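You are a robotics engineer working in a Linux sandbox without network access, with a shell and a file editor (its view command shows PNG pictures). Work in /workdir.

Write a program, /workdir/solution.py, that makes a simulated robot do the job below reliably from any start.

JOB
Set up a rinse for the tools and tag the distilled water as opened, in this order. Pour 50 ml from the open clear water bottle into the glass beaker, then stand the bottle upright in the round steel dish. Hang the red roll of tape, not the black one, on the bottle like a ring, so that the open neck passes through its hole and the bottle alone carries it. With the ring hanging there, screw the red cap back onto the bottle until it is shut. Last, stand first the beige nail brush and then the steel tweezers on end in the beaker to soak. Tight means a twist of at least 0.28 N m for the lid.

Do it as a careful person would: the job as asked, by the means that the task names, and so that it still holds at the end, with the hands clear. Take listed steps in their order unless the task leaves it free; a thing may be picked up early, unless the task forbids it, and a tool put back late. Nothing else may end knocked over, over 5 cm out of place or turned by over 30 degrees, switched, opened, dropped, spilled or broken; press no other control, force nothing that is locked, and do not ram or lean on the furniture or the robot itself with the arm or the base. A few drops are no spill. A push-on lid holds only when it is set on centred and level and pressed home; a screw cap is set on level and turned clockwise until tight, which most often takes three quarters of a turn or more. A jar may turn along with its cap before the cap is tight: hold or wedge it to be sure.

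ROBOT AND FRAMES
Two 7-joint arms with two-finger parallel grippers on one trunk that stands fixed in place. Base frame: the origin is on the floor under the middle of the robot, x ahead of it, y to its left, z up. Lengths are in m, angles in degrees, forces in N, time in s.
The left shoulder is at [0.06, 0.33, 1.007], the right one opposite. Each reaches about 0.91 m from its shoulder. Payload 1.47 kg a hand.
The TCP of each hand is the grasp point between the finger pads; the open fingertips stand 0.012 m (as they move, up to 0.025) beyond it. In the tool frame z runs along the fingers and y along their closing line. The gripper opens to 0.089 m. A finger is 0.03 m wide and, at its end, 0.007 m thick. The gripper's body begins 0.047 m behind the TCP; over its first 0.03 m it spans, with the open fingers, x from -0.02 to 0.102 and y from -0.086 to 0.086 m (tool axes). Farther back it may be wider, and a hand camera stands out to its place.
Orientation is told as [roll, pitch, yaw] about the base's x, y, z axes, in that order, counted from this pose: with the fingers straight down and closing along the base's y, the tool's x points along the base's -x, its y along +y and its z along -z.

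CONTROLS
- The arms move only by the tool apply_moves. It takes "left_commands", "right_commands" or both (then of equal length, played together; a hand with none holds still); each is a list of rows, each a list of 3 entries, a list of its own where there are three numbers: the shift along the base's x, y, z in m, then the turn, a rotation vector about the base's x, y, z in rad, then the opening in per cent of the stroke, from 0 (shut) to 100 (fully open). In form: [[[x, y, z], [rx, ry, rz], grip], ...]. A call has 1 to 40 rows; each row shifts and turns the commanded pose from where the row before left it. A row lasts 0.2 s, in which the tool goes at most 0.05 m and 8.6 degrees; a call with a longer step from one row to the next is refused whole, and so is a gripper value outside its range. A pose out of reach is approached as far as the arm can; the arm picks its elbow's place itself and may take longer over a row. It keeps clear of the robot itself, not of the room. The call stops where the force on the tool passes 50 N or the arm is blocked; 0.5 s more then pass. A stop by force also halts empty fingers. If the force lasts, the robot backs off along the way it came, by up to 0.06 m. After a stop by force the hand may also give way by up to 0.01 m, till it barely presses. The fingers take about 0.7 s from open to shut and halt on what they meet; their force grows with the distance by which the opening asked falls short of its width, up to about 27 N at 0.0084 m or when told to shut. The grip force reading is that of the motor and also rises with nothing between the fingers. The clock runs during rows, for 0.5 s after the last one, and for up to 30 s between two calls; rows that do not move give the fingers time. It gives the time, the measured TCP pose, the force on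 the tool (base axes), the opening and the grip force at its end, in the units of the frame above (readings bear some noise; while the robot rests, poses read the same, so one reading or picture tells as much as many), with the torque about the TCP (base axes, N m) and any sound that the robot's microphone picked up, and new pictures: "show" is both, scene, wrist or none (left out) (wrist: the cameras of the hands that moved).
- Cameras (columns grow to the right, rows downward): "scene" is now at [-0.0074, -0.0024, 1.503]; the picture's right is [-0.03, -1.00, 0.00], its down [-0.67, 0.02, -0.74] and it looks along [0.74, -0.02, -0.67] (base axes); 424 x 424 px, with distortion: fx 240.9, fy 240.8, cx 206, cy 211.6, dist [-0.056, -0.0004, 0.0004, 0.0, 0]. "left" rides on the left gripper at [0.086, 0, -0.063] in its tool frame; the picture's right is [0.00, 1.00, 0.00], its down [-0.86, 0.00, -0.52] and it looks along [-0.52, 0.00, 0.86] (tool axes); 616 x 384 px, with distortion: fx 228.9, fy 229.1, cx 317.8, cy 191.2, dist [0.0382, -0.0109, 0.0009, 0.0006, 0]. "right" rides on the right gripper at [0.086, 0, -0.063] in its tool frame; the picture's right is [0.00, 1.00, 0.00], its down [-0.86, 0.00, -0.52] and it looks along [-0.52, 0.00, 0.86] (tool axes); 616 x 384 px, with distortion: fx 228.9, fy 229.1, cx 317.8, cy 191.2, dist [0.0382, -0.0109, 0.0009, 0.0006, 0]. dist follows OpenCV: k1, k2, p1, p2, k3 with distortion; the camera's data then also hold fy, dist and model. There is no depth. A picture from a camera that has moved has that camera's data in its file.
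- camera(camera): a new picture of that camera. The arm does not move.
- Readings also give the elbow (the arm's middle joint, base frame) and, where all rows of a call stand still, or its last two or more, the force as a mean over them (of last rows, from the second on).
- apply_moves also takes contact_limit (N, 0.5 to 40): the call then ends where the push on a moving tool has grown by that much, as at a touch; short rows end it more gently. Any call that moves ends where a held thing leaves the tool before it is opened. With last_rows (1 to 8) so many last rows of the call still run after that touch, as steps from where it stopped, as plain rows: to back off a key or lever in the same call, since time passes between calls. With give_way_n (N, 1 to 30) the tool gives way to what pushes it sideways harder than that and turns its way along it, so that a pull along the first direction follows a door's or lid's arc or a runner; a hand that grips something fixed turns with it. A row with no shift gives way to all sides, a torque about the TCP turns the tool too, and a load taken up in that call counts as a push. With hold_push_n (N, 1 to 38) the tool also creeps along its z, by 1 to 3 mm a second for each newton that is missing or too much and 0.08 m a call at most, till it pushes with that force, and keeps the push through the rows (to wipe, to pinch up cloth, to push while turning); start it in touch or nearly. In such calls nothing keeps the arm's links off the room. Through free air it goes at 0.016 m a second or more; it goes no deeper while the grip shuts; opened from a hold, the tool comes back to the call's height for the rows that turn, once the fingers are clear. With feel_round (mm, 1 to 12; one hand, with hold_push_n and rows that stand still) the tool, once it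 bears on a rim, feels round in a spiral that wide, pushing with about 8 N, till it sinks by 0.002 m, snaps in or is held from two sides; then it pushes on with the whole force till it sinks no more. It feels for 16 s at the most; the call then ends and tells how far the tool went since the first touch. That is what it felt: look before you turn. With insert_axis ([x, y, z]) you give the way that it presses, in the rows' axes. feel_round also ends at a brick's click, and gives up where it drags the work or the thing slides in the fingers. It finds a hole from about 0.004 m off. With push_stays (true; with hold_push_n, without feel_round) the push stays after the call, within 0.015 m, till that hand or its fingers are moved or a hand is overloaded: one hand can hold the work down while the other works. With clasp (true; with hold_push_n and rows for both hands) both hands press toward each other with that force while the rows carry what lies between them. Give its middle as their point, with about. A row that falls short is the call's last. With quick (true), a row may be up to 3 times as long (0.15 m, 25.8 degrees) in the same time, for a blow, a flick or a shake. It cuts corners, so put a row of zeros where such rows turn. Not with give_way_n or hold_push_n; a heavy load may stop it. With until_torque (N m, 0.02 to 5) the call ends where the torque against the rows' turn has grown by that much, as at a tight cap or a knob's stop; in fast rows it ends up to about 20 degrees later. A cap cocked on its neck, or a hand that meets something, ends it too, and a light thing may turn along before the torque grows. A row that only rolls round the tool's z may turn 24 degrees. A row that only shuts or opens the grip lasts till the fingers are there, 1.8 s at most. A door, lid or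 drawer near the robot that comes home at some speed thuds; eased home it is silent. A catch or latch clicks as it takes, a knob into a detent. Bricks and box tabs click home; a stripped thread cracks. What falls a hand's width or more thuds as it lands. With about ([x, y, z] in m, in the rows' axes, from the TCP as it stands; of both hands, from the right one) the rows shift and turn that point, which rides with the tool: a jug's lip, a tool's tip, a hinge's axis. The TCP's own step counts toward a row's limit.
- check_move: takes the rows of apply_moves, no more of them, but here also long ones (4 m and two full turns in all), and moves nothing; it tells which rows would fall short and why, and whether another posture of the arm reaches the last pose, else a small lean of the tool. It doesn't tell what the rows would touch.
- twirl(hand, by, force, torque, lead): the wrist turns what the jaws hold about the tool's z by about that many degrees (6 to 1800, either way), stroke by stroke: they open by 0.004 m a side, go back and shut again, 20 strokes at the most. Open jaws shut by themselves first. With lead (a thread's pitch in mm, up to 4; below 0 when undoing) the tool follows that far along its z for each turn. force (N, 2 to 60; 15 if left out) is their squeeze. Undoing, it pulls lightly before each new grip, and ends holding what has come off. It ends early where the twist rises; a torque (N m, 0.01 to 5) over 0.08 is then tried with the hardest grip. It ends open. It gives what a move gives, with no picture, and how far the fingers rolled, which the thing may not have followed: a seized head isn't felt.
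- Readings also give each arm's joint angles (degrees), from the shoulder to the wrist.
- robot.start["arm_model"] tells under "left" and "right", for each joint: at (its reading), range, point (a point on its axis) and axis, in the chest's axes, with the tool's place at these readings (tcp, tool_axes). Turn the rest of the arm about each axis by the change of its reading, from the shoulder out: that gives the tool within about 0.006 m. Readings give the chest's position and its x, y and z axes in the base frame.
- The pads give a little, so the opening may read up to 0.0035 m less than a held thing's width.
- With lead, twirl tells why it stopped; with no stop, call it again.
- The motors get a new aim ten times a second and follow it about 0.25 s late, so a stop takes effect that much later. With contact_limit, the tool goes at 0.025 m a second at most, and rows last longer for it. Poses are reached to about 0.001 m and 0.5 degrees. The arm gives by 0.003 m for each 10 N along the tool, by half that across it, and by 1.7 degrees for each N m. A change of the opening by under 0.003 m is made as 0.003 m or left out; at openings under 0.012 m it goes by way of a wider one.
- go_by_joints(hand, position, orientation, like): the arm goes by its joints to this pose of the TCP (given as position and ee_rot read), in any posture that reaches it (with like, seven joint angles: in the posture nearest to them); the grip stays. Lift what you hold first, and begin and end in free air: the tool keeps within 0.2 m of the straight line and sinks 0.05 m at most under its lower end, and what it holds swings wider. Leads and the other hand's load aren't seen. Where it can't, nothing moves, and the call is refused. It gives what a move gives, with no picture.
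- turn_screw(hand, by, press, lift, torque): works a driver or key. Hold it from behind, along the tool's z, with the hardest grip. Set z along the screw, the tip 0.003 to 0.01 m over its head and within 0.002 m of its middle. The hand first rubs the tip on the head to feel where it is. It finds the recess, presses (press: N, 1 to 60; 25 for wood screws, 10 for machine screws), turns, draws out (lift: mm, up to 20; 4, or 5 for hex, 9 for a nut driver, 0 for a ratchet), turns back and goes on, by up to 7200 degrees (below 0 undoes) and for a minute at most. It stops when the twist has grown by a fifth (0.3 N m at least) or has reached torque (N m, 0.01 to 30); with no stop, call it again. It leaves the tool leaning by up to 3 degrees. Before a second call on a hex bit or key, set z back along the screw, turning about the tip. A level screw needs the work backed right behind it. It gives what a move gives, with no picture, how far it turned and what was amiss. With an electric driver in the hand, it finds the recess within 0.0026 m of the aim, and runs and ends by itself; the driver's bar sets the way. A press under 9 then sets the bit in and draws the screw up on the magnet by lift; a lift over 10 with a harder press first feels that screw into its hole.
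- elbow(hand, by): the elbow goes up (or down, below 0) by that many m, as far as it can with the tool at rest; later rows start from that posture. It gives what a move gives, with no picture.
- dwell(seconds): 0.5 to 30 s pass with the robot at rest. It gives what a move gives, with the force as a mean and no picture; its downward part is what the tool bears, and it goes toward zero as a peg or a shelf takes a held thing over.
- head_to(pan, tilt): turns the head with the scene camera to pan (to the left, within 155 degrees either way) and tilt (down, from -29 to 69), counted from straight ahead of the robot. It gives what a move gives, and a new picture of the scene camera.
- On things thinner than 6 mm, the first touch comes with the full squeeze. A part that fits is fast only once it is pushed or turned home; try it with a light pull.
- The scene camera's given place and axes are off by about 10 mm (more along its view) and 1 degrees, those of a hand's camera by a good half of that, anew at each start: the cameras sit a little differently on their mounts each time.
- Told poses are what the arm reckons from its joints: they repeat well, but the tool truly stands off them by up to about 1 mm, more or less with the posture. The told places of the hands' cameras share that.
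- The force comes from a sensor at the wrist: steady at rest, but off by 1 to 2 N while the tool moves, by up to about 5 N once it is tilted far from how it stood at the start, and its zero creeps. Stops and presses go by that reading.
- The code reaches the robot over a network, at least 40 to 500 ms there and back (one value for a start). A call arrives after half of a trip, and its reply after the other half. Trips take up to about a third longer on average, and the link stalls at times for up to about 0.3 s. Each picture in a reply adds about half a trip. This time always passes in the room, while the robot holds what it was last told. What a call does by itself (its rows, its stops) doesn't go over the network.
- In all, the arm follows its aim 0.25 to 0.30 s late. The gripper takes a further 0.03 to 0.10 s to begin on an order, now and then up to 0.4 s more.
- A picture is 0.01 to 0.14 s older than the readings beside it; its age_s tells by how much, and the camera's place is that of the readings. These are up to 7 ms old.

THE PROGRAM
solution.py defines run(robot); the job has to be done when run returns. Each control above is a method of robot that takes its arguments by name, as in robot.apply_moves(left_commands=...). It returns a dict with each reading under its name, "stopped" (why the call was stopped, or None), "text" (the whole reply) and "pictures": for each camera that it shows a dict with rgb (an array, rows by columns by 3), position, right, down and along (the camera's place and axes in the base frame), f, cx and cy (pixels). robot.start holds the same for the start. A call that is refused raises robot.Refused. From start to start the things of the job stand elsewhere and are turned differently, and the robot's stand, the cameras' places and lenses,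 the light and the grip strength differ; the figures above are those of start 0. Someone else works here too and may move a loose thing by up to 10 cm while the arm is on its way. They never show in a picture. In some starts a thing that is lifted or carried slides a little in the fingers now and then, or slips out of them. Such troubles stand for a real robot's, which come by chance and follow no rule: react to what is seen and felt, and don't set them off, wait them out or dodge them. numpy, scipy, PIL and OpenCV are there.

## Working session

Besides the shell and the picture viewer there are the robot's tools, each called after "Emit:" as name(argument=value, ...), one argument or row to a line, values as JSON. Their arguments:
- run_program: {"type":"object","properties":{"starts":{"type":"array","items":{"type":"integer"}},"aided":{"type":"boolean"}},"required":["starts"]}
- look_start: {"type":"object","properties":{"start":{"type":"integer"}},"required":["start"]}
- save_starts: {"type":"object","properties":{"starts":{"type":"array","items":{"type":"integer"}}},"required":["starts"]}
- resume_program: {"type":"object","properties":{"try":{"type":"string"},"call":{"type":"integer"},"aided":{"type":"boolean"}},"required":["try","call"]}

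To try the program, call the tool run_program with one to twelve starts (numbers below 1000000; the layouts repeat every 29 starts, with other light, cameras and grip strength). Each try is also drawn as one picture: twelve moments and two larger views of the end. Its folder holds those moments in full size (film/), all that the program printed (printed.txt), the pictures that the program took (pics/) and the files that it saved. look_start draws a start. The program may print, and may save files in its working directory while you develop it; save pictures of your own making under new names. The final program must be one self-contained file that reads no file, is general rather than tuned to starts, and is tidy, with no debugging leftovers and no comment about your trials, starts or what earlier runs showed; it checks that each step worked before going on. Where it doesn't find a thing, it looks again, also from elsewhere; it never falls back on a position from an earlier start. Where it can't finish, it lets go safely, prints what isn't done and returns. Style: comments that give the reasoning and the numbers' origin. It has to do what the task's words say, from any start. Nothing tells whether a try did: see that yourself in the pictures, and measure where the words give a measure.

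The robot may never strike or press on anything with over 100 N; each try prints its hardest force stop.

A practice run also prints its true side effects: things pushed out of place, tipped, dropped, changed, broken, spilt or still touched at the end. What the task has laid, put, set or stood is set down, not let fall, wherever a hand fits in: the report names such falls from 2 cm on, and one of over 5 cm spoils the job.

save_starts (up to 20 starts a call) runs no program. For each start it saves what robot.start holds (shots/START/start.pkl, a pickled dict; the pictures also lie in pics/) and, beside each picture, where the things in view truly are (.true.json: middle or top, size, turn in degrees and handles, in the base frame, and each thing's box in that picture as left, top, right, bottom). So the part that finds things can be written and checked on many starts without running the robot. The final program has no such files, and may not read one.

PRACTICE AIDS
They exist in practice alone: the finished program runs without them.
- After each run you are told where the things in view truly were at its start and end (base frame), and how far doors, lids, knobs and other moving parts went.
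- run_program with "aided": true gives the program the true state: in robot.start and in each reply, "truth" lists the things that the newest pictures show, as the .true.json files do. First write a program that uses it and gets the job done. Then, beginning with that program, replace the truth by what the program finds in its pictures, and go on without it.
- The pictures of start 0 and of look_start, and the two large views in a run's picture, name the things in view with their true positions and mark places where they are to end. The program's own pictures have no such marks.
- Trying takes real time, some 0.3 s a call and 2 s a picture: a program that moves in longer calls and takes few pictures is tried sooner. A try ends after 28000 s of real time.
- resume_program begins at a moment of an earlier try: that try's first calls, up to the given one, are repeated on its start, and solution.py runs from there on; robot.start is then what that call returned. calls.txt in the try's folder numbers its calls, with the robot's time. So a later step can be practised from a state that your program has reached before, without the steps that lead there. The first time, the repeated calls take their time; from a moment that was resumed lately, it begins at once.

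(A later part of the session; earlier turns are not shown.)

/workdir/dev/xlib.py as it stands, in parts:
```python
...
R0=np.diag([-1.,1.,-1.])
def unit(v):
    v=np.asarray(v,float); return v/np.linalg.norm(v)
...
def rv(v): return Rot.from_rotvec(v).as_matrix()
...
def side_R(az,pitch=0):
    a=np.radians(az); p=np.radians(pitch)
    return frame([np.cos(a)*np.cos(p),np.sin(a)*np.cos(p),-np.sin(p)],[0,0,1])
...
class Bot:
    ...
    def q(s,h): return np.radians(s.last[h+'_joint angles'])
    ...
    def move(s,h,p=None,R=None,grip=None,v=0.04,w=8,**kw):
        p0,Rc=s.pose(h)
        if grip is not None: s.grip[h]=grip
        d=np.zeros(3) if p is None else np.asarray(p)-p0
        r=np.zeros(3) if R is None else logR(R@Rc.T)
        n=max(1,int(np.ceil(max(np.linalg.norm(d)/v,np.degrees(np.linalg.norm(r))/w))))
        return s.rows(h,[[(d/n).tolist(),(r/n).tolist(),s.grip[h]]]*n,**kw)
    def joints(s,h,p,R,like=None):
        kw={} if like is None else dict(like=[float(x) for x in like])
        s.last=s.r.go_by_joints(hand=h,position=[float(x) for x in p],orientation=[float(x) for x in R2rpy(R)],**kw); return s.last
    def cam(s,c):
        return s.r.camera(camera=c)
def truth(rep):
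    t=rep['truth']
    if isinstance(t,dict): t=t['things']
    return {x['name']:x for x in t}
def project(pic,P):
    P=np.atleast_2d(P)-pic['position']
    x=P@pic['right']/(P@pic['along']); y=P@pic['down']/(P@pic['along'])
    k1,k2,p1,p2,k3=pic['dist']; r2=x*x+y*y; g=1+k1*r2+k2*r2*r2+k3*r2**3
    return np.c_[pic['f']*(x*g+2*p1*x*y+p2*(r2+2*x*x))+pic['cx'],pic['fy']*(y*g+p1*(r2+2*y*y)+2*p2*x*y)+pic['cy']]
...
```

```bash
cd /workdir; ls runs/003_start0 runs/003_start0/pics | tr '\n' ' '; head -c 1500 runs/003_start0/printed.txt; echo; grep -n "force\|mean" runs/003_start0/printed.txt | grep right | cut -c1-150 | head -30; cat runs/003_start0/calls.txt | cut -c1-110 | head -12
```

```text
runs/003_start0: calls.txt film film.png pics printed.txt solution.py  runs/003_start0/pics: 000_left.json 000_left.png 000_right.json 000_right.png 000_scene.json 000_scene.png 002_left.json 002_left.png 004_left.json 004_left.png 008_left.json 008_left.png 012_right.json 012_right.png 014_right.json 014_right.png 016_right.json 016_right.png 020_right.json 020_right.png 024_scene.json 024_scene.png 025_left.json 025_left.png 026_right.json 026_right.png 028_right.json 028_right.png 029_scene.json 029_scene.png 030_left.json 030_left.png 036_right.json 036_right.png 057_right.json 057_right.png 058_scene.json 058_scene.png 059_left.json 059_left.png /workdir/runs/003_start0 ['.link', 'solution.py', 'printed.txt', 'pics']
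['Refused', 'start']
[{'name': 'distilled water bottle', 'centre': [0.656, 0.072, 0.871], 'size': [0.076, 0.076, 0.243], 'yaw': 106.0, 'tilt': 0, 'foot_top_z': [0.75, 0.993]}, {'name': 'lab beaker', 'centre': [0.59, -0.234, 0.797], 'size': [0.075, 0.071, 0.095], 'yaw': 161.0, 'tilt': 0, 'foot_top_z': [0.75, 0.845]}, {'name': 'parts dish', 'top': [0.665, 0.22, 0.764], 'size': [0.094, 0.094], 'yaw': -90.0}, {'name': 'insulating tape', 'centre': [0.529, 0.31, 0.759], 'size': [0.062, 0.062, 0.019], 'yaw': -80.0, 'tilt': 0, 'foot_top_z': [0.75, 0.769]}, {'name': 'nail brush', 'centre': [0.573, -0.352, 0.767], 'size': [0.095, 0.036, 0.034], 'yaw': -148.0, 'tilt': 0, 'foot_top_z': [0.75, 0.784]}, {'name': 'beaker', 'top': [0.588, -0.233, 0.754], 'size': [0.047, 0.047], 'yaw': 161.0}, {'name': 'tweezers', 'centre': [0.646, -0.481, 0.754], 'size': [0.12, 0.011, 0.009], 'yaw': 177.0, 'tilt': 0, 'foot_top_z': [0.75, 0.759]}]
dict_keys(['stopped', 'text', 'taken', 'truth', 'pictures'])
taken
[{'name': 'distilled water bottle', 'centre': [0.656, 0.072, 0.871], 'size': [0.076, 0.076, 0.243], 'yaw': 106.0, 'tilt': 0, 'foot_top_z': [0.75, 0.993]}, {'name': 'lab beaker', 'centre': [0.59, -0.234, 0.797], 'size': [0.075, 0.071, 0.095], 'yaw': 161.0, 'tilt': 0, 'foot_top_z': [0.75, 0.845]}, {'name': 'parts dish', 'top': [0.665, 0.22, 0.764], 'size': [0.094, 0.094], 'yaw': -90.0}, {'name': 'insulating tape', 'centre': [0.529
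19:right_ft_force: [-0.1, 0.1, 0.9]
22:right_finger_force: 0.0
39:right_ft_force: [1.1, 0.2, 1.2]
42:right_finger_force: 0.1
61:right_ft_force: [0.9, 0.1, 1.1]
62:right_mean force: [0.91, 0.02, 1.08]
65:right_finger_force: 0.0
83:right_ft_force: [0.9, 0.0, 1.1]
84:right_mean force: [0.91, 0.02, 1.06]
87:right_finger_force: 0.0
105:right_ft_force: [1.0, 0.0, 1.0]
106:right_mean force: [0.91, 0.01, 1.06]
109:right_finger_force: 0.0
126:right_ft_force: [0.4, 0.1, 1.0]
129:right_finger_force: 0.0
148:right_ft_force: [0.1, 0.3, 0.6]
149:right_mean force: [0.25, 0.38, 0.7]
152:right_finger_force: 26.3
170:right_ft_force: [0.4, 0.0, -1.4]
173:right_finger_force: 26.4
203:right_ft_force: [0.4, 0.1, -1.4]
204:right_mean force: [0.4, 0.06, -1.43]
207:right_finger_force: 26.1
1 3.1 s apply_moves
2 3.2 s camera
3 4.5 s apply_moves
4 4.7 s camera
5 6.4 s apply_moves
6 7.5 s apply_moves
7 7.6 s camera
8 10.4 s apply_moves
9 13.6 s apply_moves
10 13.7 s camera
11 14.9 s apply_moves
12 15.0 s camera
```

View /workdir/runs/003_start0/film.png

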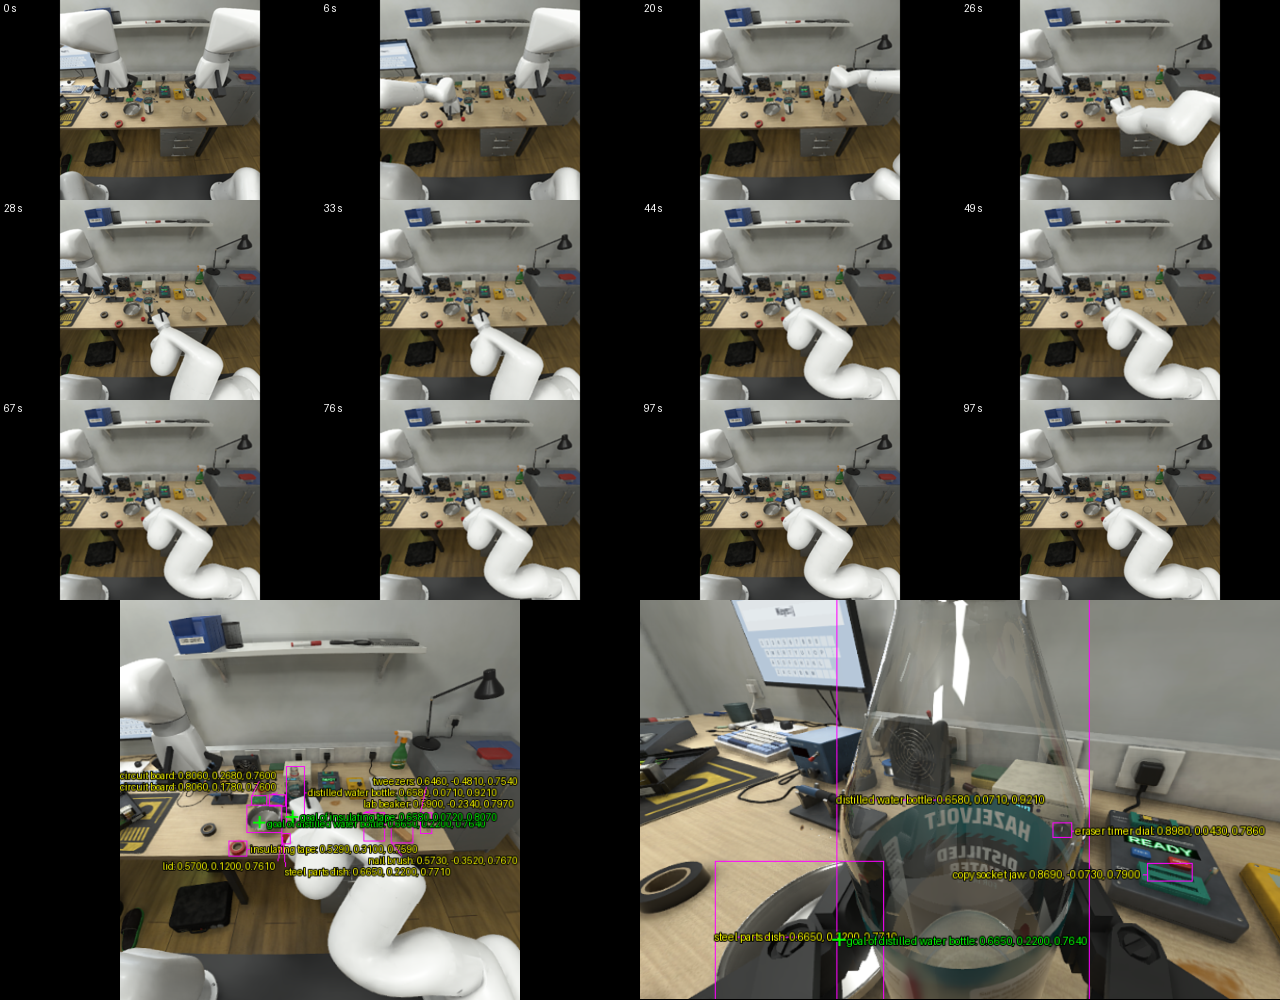

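```bash
cd /workdir; cat > dev/mont.py <<'E'
import sys
from PIL import Image, ImageDraw
# usage: mont.py out cols scale files...   (file may be name:x0,y0,x1,y1)
out,cols,sc=sys.argv[1],int(sys.argv[2]),float(sys.argv[3])
ims=[]
for f in sys.argv[4:]:
    n,_,c=f.partition(':'); im=Image.open(n).convert('RGB')
    if c: im=im.crop(tuple(map(int,c.split(','))))
    im=im.resize((int(im.width*sc),int(im.height*sc)),Image.LANCZOS)
    ImageDraw.Draw(im).text((2,2),'/'.join(n.replace('pics/','').split('/')[-2:])[:-4],fill=(255,255,0)); ims.append(im)
w=max(i.width for i in ims);h=max(i.height for i in ims)
W=Image.new('RGB',(w*cols,h*((len(ims)+cols-1)//cols)))
for k,i in enumerate(ims): W.paste(i,(w*(k%cols),h*(k//cols)))
W.save(out)
E
P=runs/003_start0/pics; python3 dev/mont.py v/a.png 3 1 $P/{002_left,004_left,008_left,012_right,014_right,016_right,020_right,026_right,028_right,025_left,030_left,059_left}.png
```

```text
(no output)
```

View /workdir/v/a.png

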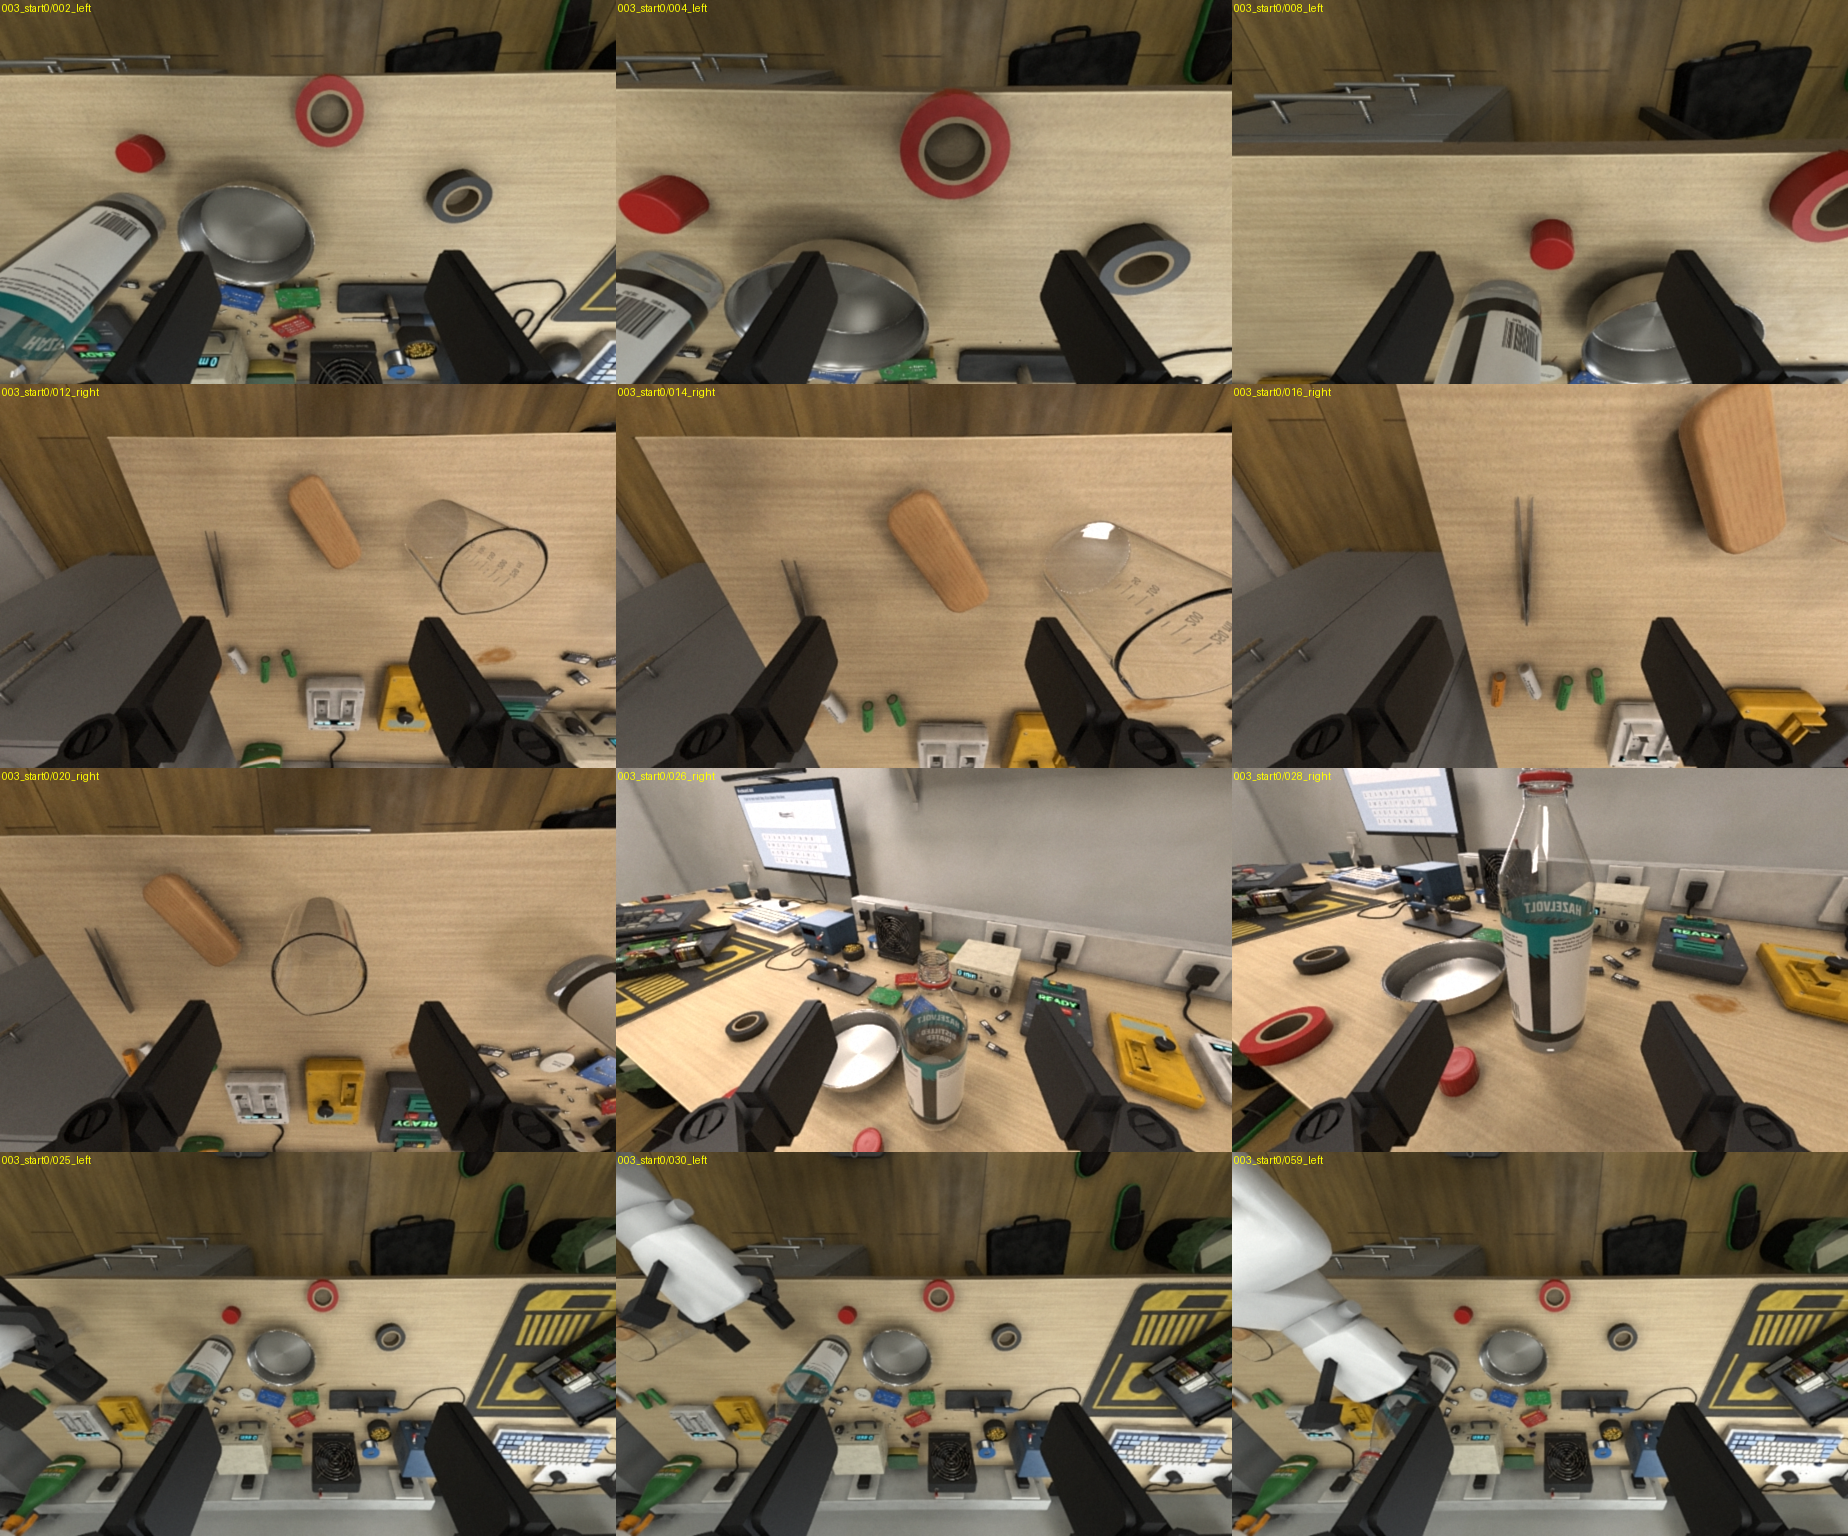

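```bash
cd /workdir; cat >> dev/xlib.py <<'E'
def loadpic(path):
    import json
    p=json.load(open(path[:-4]+'.json'))
    for k in ('position','right','down','along','dist'): p[k]=np.array(p[k],float)
    p['rgb']=cv2.imread(path)[:,:,::-1].copy(); return p
E
cat > dev/rect.py <<'E'
from xlib import *
def rectify(pic,o,ex,ey,xr,yr,res):
    xs=np.arange(xr[0],xr[1],res); ys=np.arange(yr[1],yr[0],-res)
    X,Y=np.meshgrid(xs,ys); P=np.asarray(o)+X.reshape(-1,1)*ex+Y.reshape(-1,1)*ey
    uv=project(pic,P).astype(np.float32).reshape(*X.shape,2)
    return cv2.remap(pic['rgb'],uv[...,0],uv[...,1],cv2.INTER_CUBIC)
def grid(im,xr,yr,res,step=0.01):
    im=im.copy()
    for x in np.arange(np.ceil(xr[0]/step)*step,xr[1],step):
        u=int(round((x-xr[0])/res)); cv2.line(im,(u,0),(u,8),(255,255,0)); cv2.putText(im,f'{x*1000:.0f}',(u-6,20),0,0.33,(255,255,0))
        for y in np.arange(np.ceil(yr[0]/step)*step,yr[1],step):
            v=int(round((yr[1]-y)/res)); cv2.circle(im,(u,v),1,(0,0,255),-1)
    for y in np.arange(np.ceil(yr[0]/step)*step,yr[1],step):
        v=int(round((yr[1]-y)/res)); cv2.putText(im,f'{y*1000:.0f}',(0,v+3),0,0.33,(255,255,0))
    return im
def save(ims,path):
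    h=max(i.shape[0] for i in ims)
    cv2.imwrite(path,np.hstack([np.pad(i,((0,h-i.shape[0]),(0,4),(0,0))) for i in ims])[:,:,::-1])
E
cd dev; cat > t2.py <<'E'
from rect import *
P='../runs/003_start0/pics/'
ims=[]
for n in ['028_right','026_right']:
    pic=loadpic(P+n+'.png'); o=np.array([0.656,0.072,0.75]); d=unit((o-pic['position'])*[1,1,0]); ex=np.cross(d,[0,0,1])
    a=((-0.05,0.05),(-0.01,0.26),0.0003); ims.append(grid(rectify(pic,o,ex,np.array([0,0,1.]),*a),*a))
pic=loadpic(P+'004_left.png'); a=((-0.04,0.04),(-0.04,0.04),0.0002)
t=grid(rectify(pic,[0.529,0.31,0.769],np.array([0,-1.,0]),np.array([1.,0,0]),*a),*a)
pic=loadpic(P+'016_right.png'); a=((-0.04,0.04),(-0.075,0.075),0.0002)
w=grid(rectify(pic,[0.646,-0.481,0.757],np.array([0,-1.,0]),np.array([1.,0,0]),*a),*a)
save(ims+[t,w],'../v/a.png')
E
python3 t2.py
```

```text
(no output)
```

View /workdir/v/a.png

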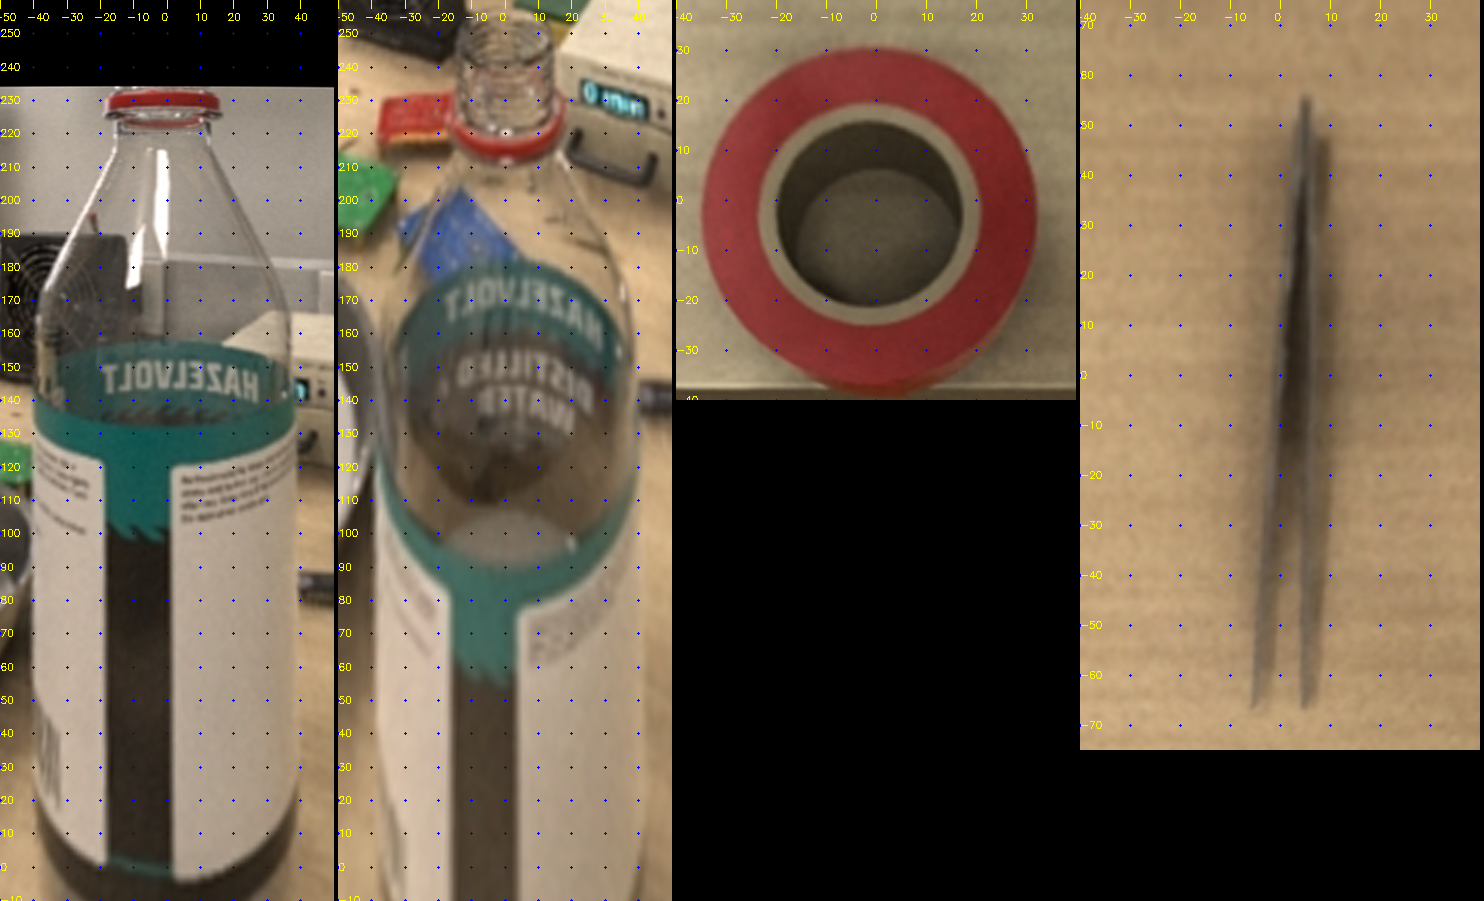

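```bash
cd /workdir && cat > dev/e2.py <<'E'
def run(robot):
    np.set_printoptions(precision=3,suppress=True,linewidth=150)
    b=Bot(robot); T=truth(robot.start)
    b.move('left',[0.45,0.30,1.15],R0)
    B=np.array(T['distilled water bottle']['centre']); az=25; d=side_R(az)[:,2]
    K=np.array(T['beaker']['top'])
    r=b.joints('right',B-0.12*d+[0,0,0.15],side_R(az),like=[54,42,-20,108,-169,57,-160])
    b.move('right',B-0.12*d,side_R(az))
    b.move('right',B,side_R(az),v=0.02)
    def w(tag,s=2):
        r=robot.dwell(seconds=s); b.last=r; print(tag,r['t'],r['right_mean force'],r['right_torque'],r['right_gripper_width'],np.degrees(b.q('right')).round(),r.get('sound'),[l for l in r['text'].split('\n') if 'sound' in l or 'hear' in l]); return r['right_mean force'][2]
    w('empty')
    b.move('right',grip=0)
    b.move('right',B+[0,0,0.03],v=0.01); w('lift')
    b.move('right',B+[0,0,0.12],v=0.02); w('lift2')
    az=0; Ru=side_R(az); z=Ru[:,2]; lipT=np.array([0.993-0.871,0.013,0])
    def pose(th):
        R=rv(z*np.radians(th))@Ru
        h=np.interp(th,[0,45,60,75,90],[0.23,0.07,0.045,0.03,0.02])
        return np.array([K[0],K[1]+0.008,0.845+h])-R@lipT,R
    print(Ru)
    b.move('right',*pose(0),v=0.025); w('0')
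    for th in [15,30,45,60,70]: b.move('right',*pose(th),v=0.02,w=4); w(th,1)
    b.move('left',[0.6,0.15,1.12],R0); b.move('left',[0.68,0.10,1.05],rv([-0.8,0,0])@R0)
    for k in range(3):
        b.move('right',*pose(80),v=0.02,w=2); w(80)
        b.move('right',*pose(70),v=0.02,w=2); f70=w(70)
    b.cam('left')
    prev=None; tot=0
    for th in np.arange(80,110,1.0):
        b.move('right',*pose(th),v=0.02,w=2); f=w(th,1); f2=w(th,1)
        if prev is not None and f2-prev>0.05:
            tot+=f2-prev; r=b.cam('left'); w(th,1); w(th,1); f2=w(th,2)
        prev=f2
        if tot>0.3: break
    b.move('right',*pose(70),v=0.02,w=3); print('poured',w(70)-f70); w(70)
    b.cam('left')
    b.move('left',[0.45,0.30,1.15],R0)
    for th in [60,45,30,15,0]: b.move('right',*pose(th),v=0.02,w=4); w(th,1)
    b.move('right',B+[0,0,0.12],side_R(25),v=0.025); w('lift2')
    D=np.array(T['parts dish']['top'])
    b.move('right',[D[0],D[1],0.96],side_R(42),v=0.025); w('over dish')
    b.move('right',[D[0],D[1],0.895],side_R(42),v=0.02); w('over dish')
    r=b.move('right',[D[0],D[1],0.865],side_R(42),v=0.002,contact_limit=3); print(r['text']);w('down')
    b.move('right',grip=100); r=b.cam('right'); print(r['truth'])
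    p,R=b.pose('right'); b.move('right',p-0.1*R[:,2],v=0.02)
    b.move('right',p-0.12*R[:,2]+[0,0,0.06]); b.cam('right')
    b.move('right',K+[-0.08,0,0.2],side_R(0))
    b.move('right',K+[-0.08,0,0.07],side_R(0)); r=b.cam('right'); print(r['truth'])
E
cat dev/xlib.py dev/e2.py > solution.py
```

```text
(no output)
```

Emit:
run_program(
  starts=[0],
  aided=true,
)

```text
start 0: the program ran to its end; ended at 177 s after 101 calls; force stops 0; side effects: beaker tipped; beaker was pushed out of place; picture: runs/004_start0/film.png
truly, at the start (base frame, m): distilled water bottle middle [0.656, 0.072, 0.871], turned 106.0 degrees; lab beaker middle [0.59, -0.234, 0.797], turned 161.0 degrees; parts dish top [0.665, 0.22, 0.764], turned -90.0 degrees; insulating tape middle [0.529, 0.31, 0.759], turned -80.0 degrees; nail brush middle [0.573, -0.352, 0.767], turned -148.0 degrees; beaker top [0.588, -0.233, 0.754], turned 161.0 degrees; tweezers middle [0.646, -0.481, 0.754], turned 177.0 degrees
truly, at the end (base frame, m): distilled water bottle middle [0.658, 0.212, 0.885], turned 117.0 degrees; insulating tape middle [0.529, 0.31, 0.759], turned -80.0 degrees; nail brush middle [0.573, -0.354, 0.767], turned -150.0 degrees; tweezers middle [0.646, -0.481, 0.754], turned 177.0 degrees; rechargeable battery middle [0.798, -0.406, 0.757], turned -81.0 degrees; lid middle [0.57, 0.12, 0.761], turned -90.0 degrees; memory chip middle [0.779, 0.011, 0.753], turned -102.0 degrees; battery tester middle [0.875, -0.212, 0.769], turned -90.0 degrees; tester dial middle [0.878, -0.226, 0.788], turned to 0.0 degrees (shut 0.0, open 180.0); rechargeable battery middle [0.812, -0.445, 0.757], turned -98.0 degrees; copy socket lever middle [0.867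, -0.104, 0.804], turned to 0.0 degrees (shut 0.0, open 80.0); rechargeable battery middle [0.791, -0.484, 0.757], turned -76.0 degrees; copy socket jaw middle [0.869, -0.073, 0.79], slid to 0.0 (shut 0.0, open 0.005); top desk pedestal drawer middle [0.743, -0.23, 0.503], slid to 0.0 (shut 0.0, open 0.455); battery charger middle [0.89, -0.335, 0.769], turned -90.0 degrees; memory chip middle [0.784, 0.062, 0.753], turned -66.0 degrees
truly, parts that move: copy socket jaw slides from 0 (shut) to 5 (open) mm: 0 at the start, 0 to 0 on the way, 0 at the end; eraser timer dial turns from 0 (shut) to 270 (open) degrees: 0 at the start, 0 to 0 on the way, 0 at the end; tester dial turns from 0 (shut) to 180 (open) degrees: 0 at the start, 0 to 0 on the way, 0 at the end; write button slides from 0 (shut) to 3 (open) mm: -0 at the start, -0 to -0 on the way, -0 at the end; check button slides from 0 (shut) to 3 (open) mm: -0 at the start, -0 to -0 on the way, -0 at the end; top desk pedestal drawer slides from 0 (shut) to 455 (open) mm: 0 at the start, 0 to 0 on the way, 0 at the end; copy socket lever turns from 0 (shut) to 80 (open) degrees: 0 at the start, 0 to 0 on the way, 0 at the end
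'foot_top_z': [0.749, 0.757]}]
[{'name': 'distilled water bottle', 'centre': [0.658, 0.212, 0.885], 'size': [0.076, 0.076, 0.243], 'yaw': 117.0, 'tilt': 0, 'foot_top_z': [0.764, 1.007]}, {'name': 'lab beaker', 'centre': [0.343, -0.253, 0.033], 'size': [0.075, 0.071, 0.095], 'yaw': -101.0, 'tilt': 89, 'foot_top_z': [-0.016, 0.082]}, {'name': 'parts dish', 'top': [0.665, 0.22, 0.764], 'size': [0.094, 0.094], 'yaw': -90.0}, {'name': 'insulating tape', 'centre': [0.529, 0.31, 0.759], 'size': [0.062, 0.062, 0.019], 'yaw': -80.0, 'tilt': 0, 'foot_top_z': [0.75, 0.769]}, {'name': 'nail brush', 'centre': [0.573, -0.354, 0.767], 'size': [0.095, 0.036, 0.034], 'yaw': -150.0, 'tilt': 0, 'foot_top_z': [0.75, 0.784]}, {'name': 'tweezers', 'centre': [0.646, -0.481, 0.754], 'size': [0.12, 0.011, 0.009], 'yaw': 177.0, 'tilt': 0, 'foot_top_z': [0.75, 0.759]}, {'name': 'rechargeable battery', 'centre': [0.798, -0.406, 0.757], 'size': [0.014, 0.05, 0.014], 'yaw': -81.0, 'tilt': 0, 'foot_top_z': [0.75, 0.764]}, {'name': 'lid', 'centre': [0.57, 0.12, 0.761], 'size': [0.035, 0.035, 0.022], 'yaw': -90.0, 'tilt': 0, 'foot_top_z': [0.75, 0.772]}, {'name': 'memory chip', 'centre': [0.779, 0.011, 0.753], 'size': [0.036, 0.015, 0.007], 'yaw': -102.0, 'tilt': 0, 'foot_top_z': [0.75, 0.757]}, {'name': 'battery tester', 'centre': [0.875, -0.212, 0.769], 'size': [0.088, 0.15, 0.038], 'yaw': -90.0, 'tilt': 0, 'foot_top_z': [0.75, 0.788]}, {'name': 'tester dial', 'centre': [0.878, -0.226, 0.788], 'handles': [[0.878, -0.226, 0.791]], 'moves': 'turns', 'axis': [0.0, 0.0, -1.0], 'pivot': [0.878, -0.226, 0.776], 'now': 0.0, 'shut_open': [0.0, 180.0]}, {'name': 'rechargeable battery', 'centre': [0.812, -0.445, 0.757], 'size': [0.014, 0.05, 0.014], 'yaw': -98.0, 'tilt': 0, 'foot_top_z': [0.75, 0.764]}, {'name':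 'copy socket lever', 'centre': [0.867, -0.104, 0.804], 'handles': [[0.867, -0.104, 0.807]], 'moves': 'turns', 'axis': [0.0, -1.0, 0.0], 'pivot': [0.867, -0.104, 0.786], 'now': 0.0, 'shut_open': [0.0, 80.0]}, {'name': 'rechargeable battery', 'centre': [0.791, -0.484, 0.757], 'size': [0.014, 0.05, 0.014], 'yaw': -76.0, 'tilt': 0, 'foot_top_z': [0.75, 0.764]}, {'name': 'copy socket jaw', 'centre': [0.869, -0.073, 0.79], 'moves': 'slides', 'axis': [-1.0, 0.0, 0.0], 'now': 0.0, 'shut_open': [0.0, 0.005]}, {'name': 'top desk pedestal drawer', 'centre': [0.743, -0.23, 0.503], 'handles': [[0.502, -0.23, 0.516]], 'moves': 'slides', 'axis': [-1.0, 0.0, 0.0], 'now': 0.0, 'shut_open': [0.0, 0.455]}]
```

```bash
cd /workdir; R=$(ls -d runs/* | tail -1); echo $R; cut -c1-170 $R/printed.txt | grep -v "^left\|^chest\|^head"| head -120; ls $R/pics | grep png | tr '\n' ' '
```

```text
runs/004_start0
empty 11.4 [0.26, -0.19, 0.65] [0.0, 0.05, 0.12] 0.089 [  85.   60.  -54.  105. -154.   45. -151.] None []
lift 16.9 [0.87, 0.18, -1.67] [0.01, 0.04, 0.11] 0.0704 [  86.   57.  -56.  106. -156.   43. -151.] None []
lift2 21.2 [0.44, -0.15, -1.52] [0.01, 0.05, 0.14] 0.0704 [  90.   47.  -63.  106. -163.   35. -153.] None []
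[[ 0.  0.  1.]
 [ 0. -1.  0.]
 [ 1.  0. -0.]]
0 26.9 [0.28, 0.09, -1.8] [0.01, 0.04, 0.07] 0.0704 [ 106.   44.  -82.  144. -153.   46. -152.] None ['heard: thud']
15 30.0 [0.29, -0.16, -1.49] [-0.04, 0.1, 0.1] 0.0704 [  98.   45.  -69.  141. -144.   51. -143.] None []
30 33.1 [1.11, -1.33, 2.64] [-0.12, 0.03, 0.08] 0.0704 [  92.   46.  -58.  138. -137.   54. -131.] None []
45 36.2 [1.0, -8.0, 29.0] [0.97, -0.06, 0.0] 0.0701 [  87.   47.  -51.  134. -133.   58. -117.] None []
60 39.3 [1.98, -5.38, 20.08] [1.26, -0.08, -0.03] 0.0701 [  85.   46.  -46.  132. -132.   59. -107.] None []
70 42.4 [0.39, -0.01, -1.66] [-0.12, 0.05, 0.07] 0.0704 [  85.   44.  -45.  133. -132.   58. -103.] None []
80 51.2 [0.3, 0.03, -1.86] [-0.1, 0.03, 0.06] 0.0704 [  83.   39.  -45.  133. -132.   60.  -94.] None []
70 55.8 [0.35, -0.06, -1.5] [-0.13, 0.09, 0.09] 0.0704 [  84.   42.  -46.  133. -132.   59. -101.] None []
80 60.3 [0.63, -0.13, -1.55] [-0.09, 0.09, 0.08] 0.0704 [  83.   39.  -45.  133. -132.   60.  -94.] None []
70 64.6 [0.08, -0.09, -1.69] [-0.13, 0.06, 0.08] 0.0704 [  84.   42.  -45.  133. -132.   59. -101.] None []
80 68.9 [0.27, 0.14, -1.46] [-0.1, 0.1, 0.05] 0.0704 [  83.   39.  -45.  133. -132.   60.  -94.] None []
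70 73.2 [0.71, -0.1, -1.58] [-0.12, 0.07, 0.1] 0.0704 [  83.   42.  -45.  133. -132.   60. -101.] None []
80.0 76.7 [0.47, 0.16, -1.69] [-0.1, 0.05, 0.04] 0.0704 [  82.   38.  -44.  133. -132.   60.  -95.] None []
80.0 78.3 [0.49, 0.16, -1.69] [-0.1, 0.06, 0.05] 0.0704 [  82.   38.  -44.  133. -132.   60.  -95.] None []
81.0 80.8 [0.75, 0.04, -1.84] [-0.1, 0.04, 0.07] 0.0704 [  82.   38.  -44.  134. -133.   60.  -93.] None []
81.0 82.4 [0.74, 0.04, -1.85] [-0.09, 0.03, 0.06] 0.0704 [  82.   38.  -44.  134. -133.   60.  -93.] None []
82.0 84.9 [0.26, 0.27, -1.85] [-0.08, 0.05, 0.03] 0.0704 [  82.   38.  -44.  134. -133.   60.  -93.] None []
82.0 86.5 [0.25, 0.27, -1.85] [-0.09, 0.04, 0.03] 0.0704 [  82.   38.  -44.  134. -133.   60.  -93.] None []
83.0 89.0 [0.68, 0.43, -1.69] [-0.09, 0.08, 0.02] 0.0704 [  82.   37.  -44.  134. -133.   60.  -92.] None []
83.0 90.7 [0.69, 0.42, -1.69] [-0.09, 0.07, 0.03] 0.0704 [  82.   37.  -44.  134. -133.   60.  -92.] None []
83.0 92.5 [0.67, 0.44, -1.67] [-0.09, 0.08, 0.0] 0.0704 [  82.   37.  -44.  134. -133.   60.  -92.] None []
83.0 94.1 [0.69, 0.43, -1.67] [-0.09, 0.09, 0.01] 0.0704 [  82.   37.  -44.  134. -133.   60.  -92.] None []
83.0 97.0 [0.69, 0.43, -1.67] [-0.09, 0.07, 0.01] 0.0704 [  82.   37.  -44.  134. -133.   60.  -92.] None []
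84.0 99.5 [0.4, -0.11, -1.67] [-0.08, 0.06, 0.11] 0.0704 [  82.   37.  -44.  134. -133.   60.  -92.] None []
84.0 101.1 [0.41, -0.09, -1.67] [-0.09, 0.07, 0.08] 0.0704 [  82.   37.  -44.  134. -133.   60.  -92.] None []
85.0 103.6 [0.47, 0.06, -1.57] [-0.07, 0.07, 0.06] 0.0704 [  82.   37.  -44.  134. -133.   60.  -91.] None []
85.0 105.2 [0.47, 0.06, -1.58] [-0.08, 0.07, 0.07] 0.0704 [  82.   37.  -44.  134. -133.   60.  -91.] None []
85.0 107.1 [0.46, 0.06, -1.59] [-0.08, 0.08, 0.07] 0.0704 [  82.   37.  -44.  134. -133.   60.  -91.] None []
85.0 108.7 [0.46, 0.05, -1.61] [-0.08, 0.06, 0.06] 0.0704 [  82.   37.  -44.  134. -133.   60.  -91.] None []
85.0 111.3 [0.45, 0.05, -1.6] [-0.08, 0.08, 0.06] 0.0704 [  82.   37.  -44.  134. -133.   60.  -91.] None []
86.0 113.9 [0.39, -0.25, -1.51] [-0.07, 0.07, 0.1] 0.0704 [  82.   36.  -44.  134. -133.   60.  -90.] None []
86.0 115.5 [0.38, -0.24, -1.52] [-0.07, 0.08, 0.12] 0.0704 [  82.   36.  -44.  134. -133.   60.  -90.] None []
86.0 117.4 [0.37, -0.25, -1.51] [-0.07, 0.09, 0.11] 0.0704 [  82.   36.  -44.  134. -133.   60.  -90.] None []
86.0 119.0 [0.35, -0.25, -1.53] [-0.07, 0.08, 0.11] 0.0704 [  82.   36.  -44.  134. -133.   60.  -90.] None []
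86.0 121.7 [0.33, -0.26, -1.54] [-0.08, 0.08, 0.13] 0.0704 [  82.   36.  -44.  134. -133.   60.  -90.] None []
70 126.2 [0.31, 0.54, -1.54] [-0.13, 0.09, -0.01] 0.0704 [  84.   42.  -46.  133. -132.   59. -101.] None []
poured 0.040000000000000036
70 128.8 [0.35, 0.53, -1.55] [-0.12, 0.07, -0.02] 0.0704 [  84.   42.  -46.  133. -132.   59. -101.] None []
60 135.6 [0.6, 0.39, -1.81] [-0.13, 0.03, 0.02] 0.0704 [  84.   45.  -46.  132. -131.   59. -109.] None []
45 138.9 [3.04, 4.44, 16.24] [1.53, -0.14, -0.13] 0.0701 [  86.   47.  -49.  133. -133.   59. -117.] None []
30 142.2 [1.49, 4.23, 12.72] [0.87, 0.08, 0.01] 0.0707 [  91.   45.  -57.  138. -138.   54. -133.] None []
15 145.8 [0.44, 0.11, -1.78] [-0.04, 0.05, 0.06] 0.0691 [  97.   44.  -67.  142. -144.   52. -145.] None []
0 148.9 [0.57, 0.02, -1.84] [-0.01, 0.02, 0.07] 0.0691 [ 105.   43.  -82.  145. -153.   47. -154.] None []
lift2 154.7 [0.5, 0.27, -1.38] [0.0, 0.06, 0.06] 0.0691 [  90.   48.  -63.  105. -164.   34. -151.] None []
over dish 159.6 [0.23, -0.01, -1.5] [0.02, 0.01, 0.11] 0.0691 [  77.   60.  -51.   79. -175.   34. -142.] None []
over dish 163.7 [0.37, -0.09, -1.73] [0.04, -0.02, 0.13] 0.0691 [  76.   67.  -49.   78. -169.   39. -144.] None []
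STOP stopped in row 7 (right hand): the force on the tool changed by as much as was asked; the commanded pose now lies on the row's line, as far along as the tool got
t: 165.7
right_position: [0.6656, 0.2202, 0.8883]
right_ee_rot: [166.4, 89.7, 28.5]
right_ft_force: [0.6, 0.4, -0.2]
right_torque: [0.15, -0.13, 0.1]
right_gripper_width: 0.0691
right_finger_force: 26.1
right_joint angles: [75.3, 66.9, -47.7, 78.0, -168.3, 39.7, -145.8]
right_elbow: [0.1692, -0.0658, 1.089]
right joints allow a turn about the tool's z of: [340.0, -90.0]
stopped in row 7 (right hand): the force on the tool changed by as much as was asked; the commanded pose now lies on the row's line, as far along as the tool got
down 168.3 [0.54, 0.54, -0.16] [0.15, -0.11, 0.08] 0.0691 [  75.   67.  -48.   78. -168.   40. -146.] None []
[{'name': 'distilled water bottle', 'centre': [0.658, 0.212, 0.886], 'size': [0.076, 0.076, 0.243], 'yaw': 117.0, 'tilt': 0, 'foot_top_z': [0.764, 1.007]}, {'name': 'lab 
[{'name': 'distilled water bottle', 'centre': [0.658, 0.212, 0.885], 'size': [0.076, 0.076, 0.243], 'yaw': 117.0, 'tilt': 0, 'foot_top_z': [0.764, 1.007]}, {'name': 'lab 
000_left.png 000_right.png 000_scene.png 048_left.png 064_left.png 077_left.png 085_left.png 094_left.png 119_right.png 123_right.png 126_right.png 
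```

```bash
cd /workdir && cat > dev/e3.py <<'E'
def run(robot):
    np.set_printoptions(precision=3,suppress=True,linewidth=150)
    b=Bot(robot); T=truth(robot.start); LOG=[]
    b.move('left',[0.45,0.30,1.15],R0)
    B=np.array(T['distilled water bottle']['centre']); az=25; d=side_R(az)[:,2]
    K=np.array(T['beaker']['top'])
    r=b.joints('right',B-0.12*d+[0,0,0.15],side_R(az),like=[54,42,-20,108,-169,57,-160])
    b.move('right',B-0.12*d,side_R(az))
    b.move('right',B,side_R(az),v=0.02)
    def w(tag,n=1):
        o=[]
        for i in range(n):
            r=robot.dwell(seconds=0.5); b.last=r; p,R=b.pose('right')
            LOG.append((tag,{k:v for k,v in r.items() if k not in('pictures','truth')}))
            F=np.array(r['right_ft_force']); Ts=np.array(r['right_torque'])+np.cross(0.15*R[:,2],F)
            o.append(f"{r['right_mean force'][2]:.2f}/{Ts@np.cross([0,0,1],R[:,2])/0.15:.2f}"+''.join(l for l in r['text'].split('\n') if 'heard' in l))
        print(tag,r['t'],' '.join(o),r['right_torque']); return r['right_mean force'][2]
    w('empty',4)
    b.move('right',grip=0)
    b.move('right',B+[0,0,0.03],v=0.015); w('lift',4)
    b.move('right',B+[0,0,0.13],v=0.03)
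    az=10; Ru=side_R(az); z=Ru[:,2]; lipT=np.array([0.993-0.871,0.013,0])
    def pose(th):
        R=rv(z*np.radians(th))@Ru; t=np.radians(th)
        h=max(0.02,0.243*np.cos(t)+0.025*np.sin(t)+0.02-0.095,np.interp(th,[0,30,60,75,90],[0.27,0.2,0.06,0.035,0.02]))
        return np.array([K[0],K[1],0.845+h])-0.008*Ru[:,1]-R@lipT,R
    b.move('right',*pose(0),v=0.03)
    for th in [15,30,45,60]: b.move('right',*pose(th),v=0.03,w=6)
    w(60,4)
    for k in range(3):
        b.move('right',*pose(66),v=0.02,w=3); b.move('right',*pose(60),v=0.02,w=3); w(60,4)
    b.move('left',[0.6,0.15,1.15],R0); b.move('left',[K[0]+0.1,0.13,1.12],rv([-0.7,0,0])@R0)
    b.cam('left')
    tot=0
    for th in list(np.arange(62,80,3.))+list(np.arange(80,112,1.0)):
        r=b.move('right',*pose(th),v=0.02,w=3)
        if 'heard' in r['text']: print(r['text'].split('\n')[-1])
        f=w(th); f2=w(th)
        if f2-f>0.025:
            b.cam('left'); f2=w(th,8); tot+=f2-f
        if tot>0.3: break
    b.move('right',*pose(th-10),v=0.02,w=3)
    b.move('right',*pose(60),v=0.02,w=5); w(60,4)
    for k in range(3):
        b.move('right',*pose(66),v=0.02,w=3); b.move('right',*pose(60),v=0.02,w=3); w(60,4)
    b.cam('left')
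    b.move('left',[0.45,0.30,1.15],R0)
    for th in [45,30,15,0]: b.move('right',*pose(th),v=0.03,w=6)
    D=np.array(T['parts dish']['top'])
    b.move('right',[D[0],D[1],1.0],side_R(42),v=0.03)
    b.move('right',[D[0],D[1],0.895],side_R(42),v=0.03)
    r=b.move('right',[D[0],D[1],0.865],side_R(42),v=0.002,contact_limit=3); w('down')
    b.move('right',grip=100)
    p,R=b.pose('right'); b.move('right',p-0.1*R[:,2],v=0.03)
    b.move('right',p-0.1*R[:,2]+[0,0,0.1]); b.cam('right')
    b.move('right',K+[-0.08,0,0.25],side_R(0))
    b.move('right',K+[-0.08,0,0.1],side_R(0)); r=b.cam('right')
    b.move('right',K+[-0.08,0,0.05],side_R(0,10)); r=b.cam('right')
    pickle.dump(LOG,open('log.pkl','wb'))
E
cat dev/xlib.py dev/e3.py > solution.py
```

```text
(no output)
```

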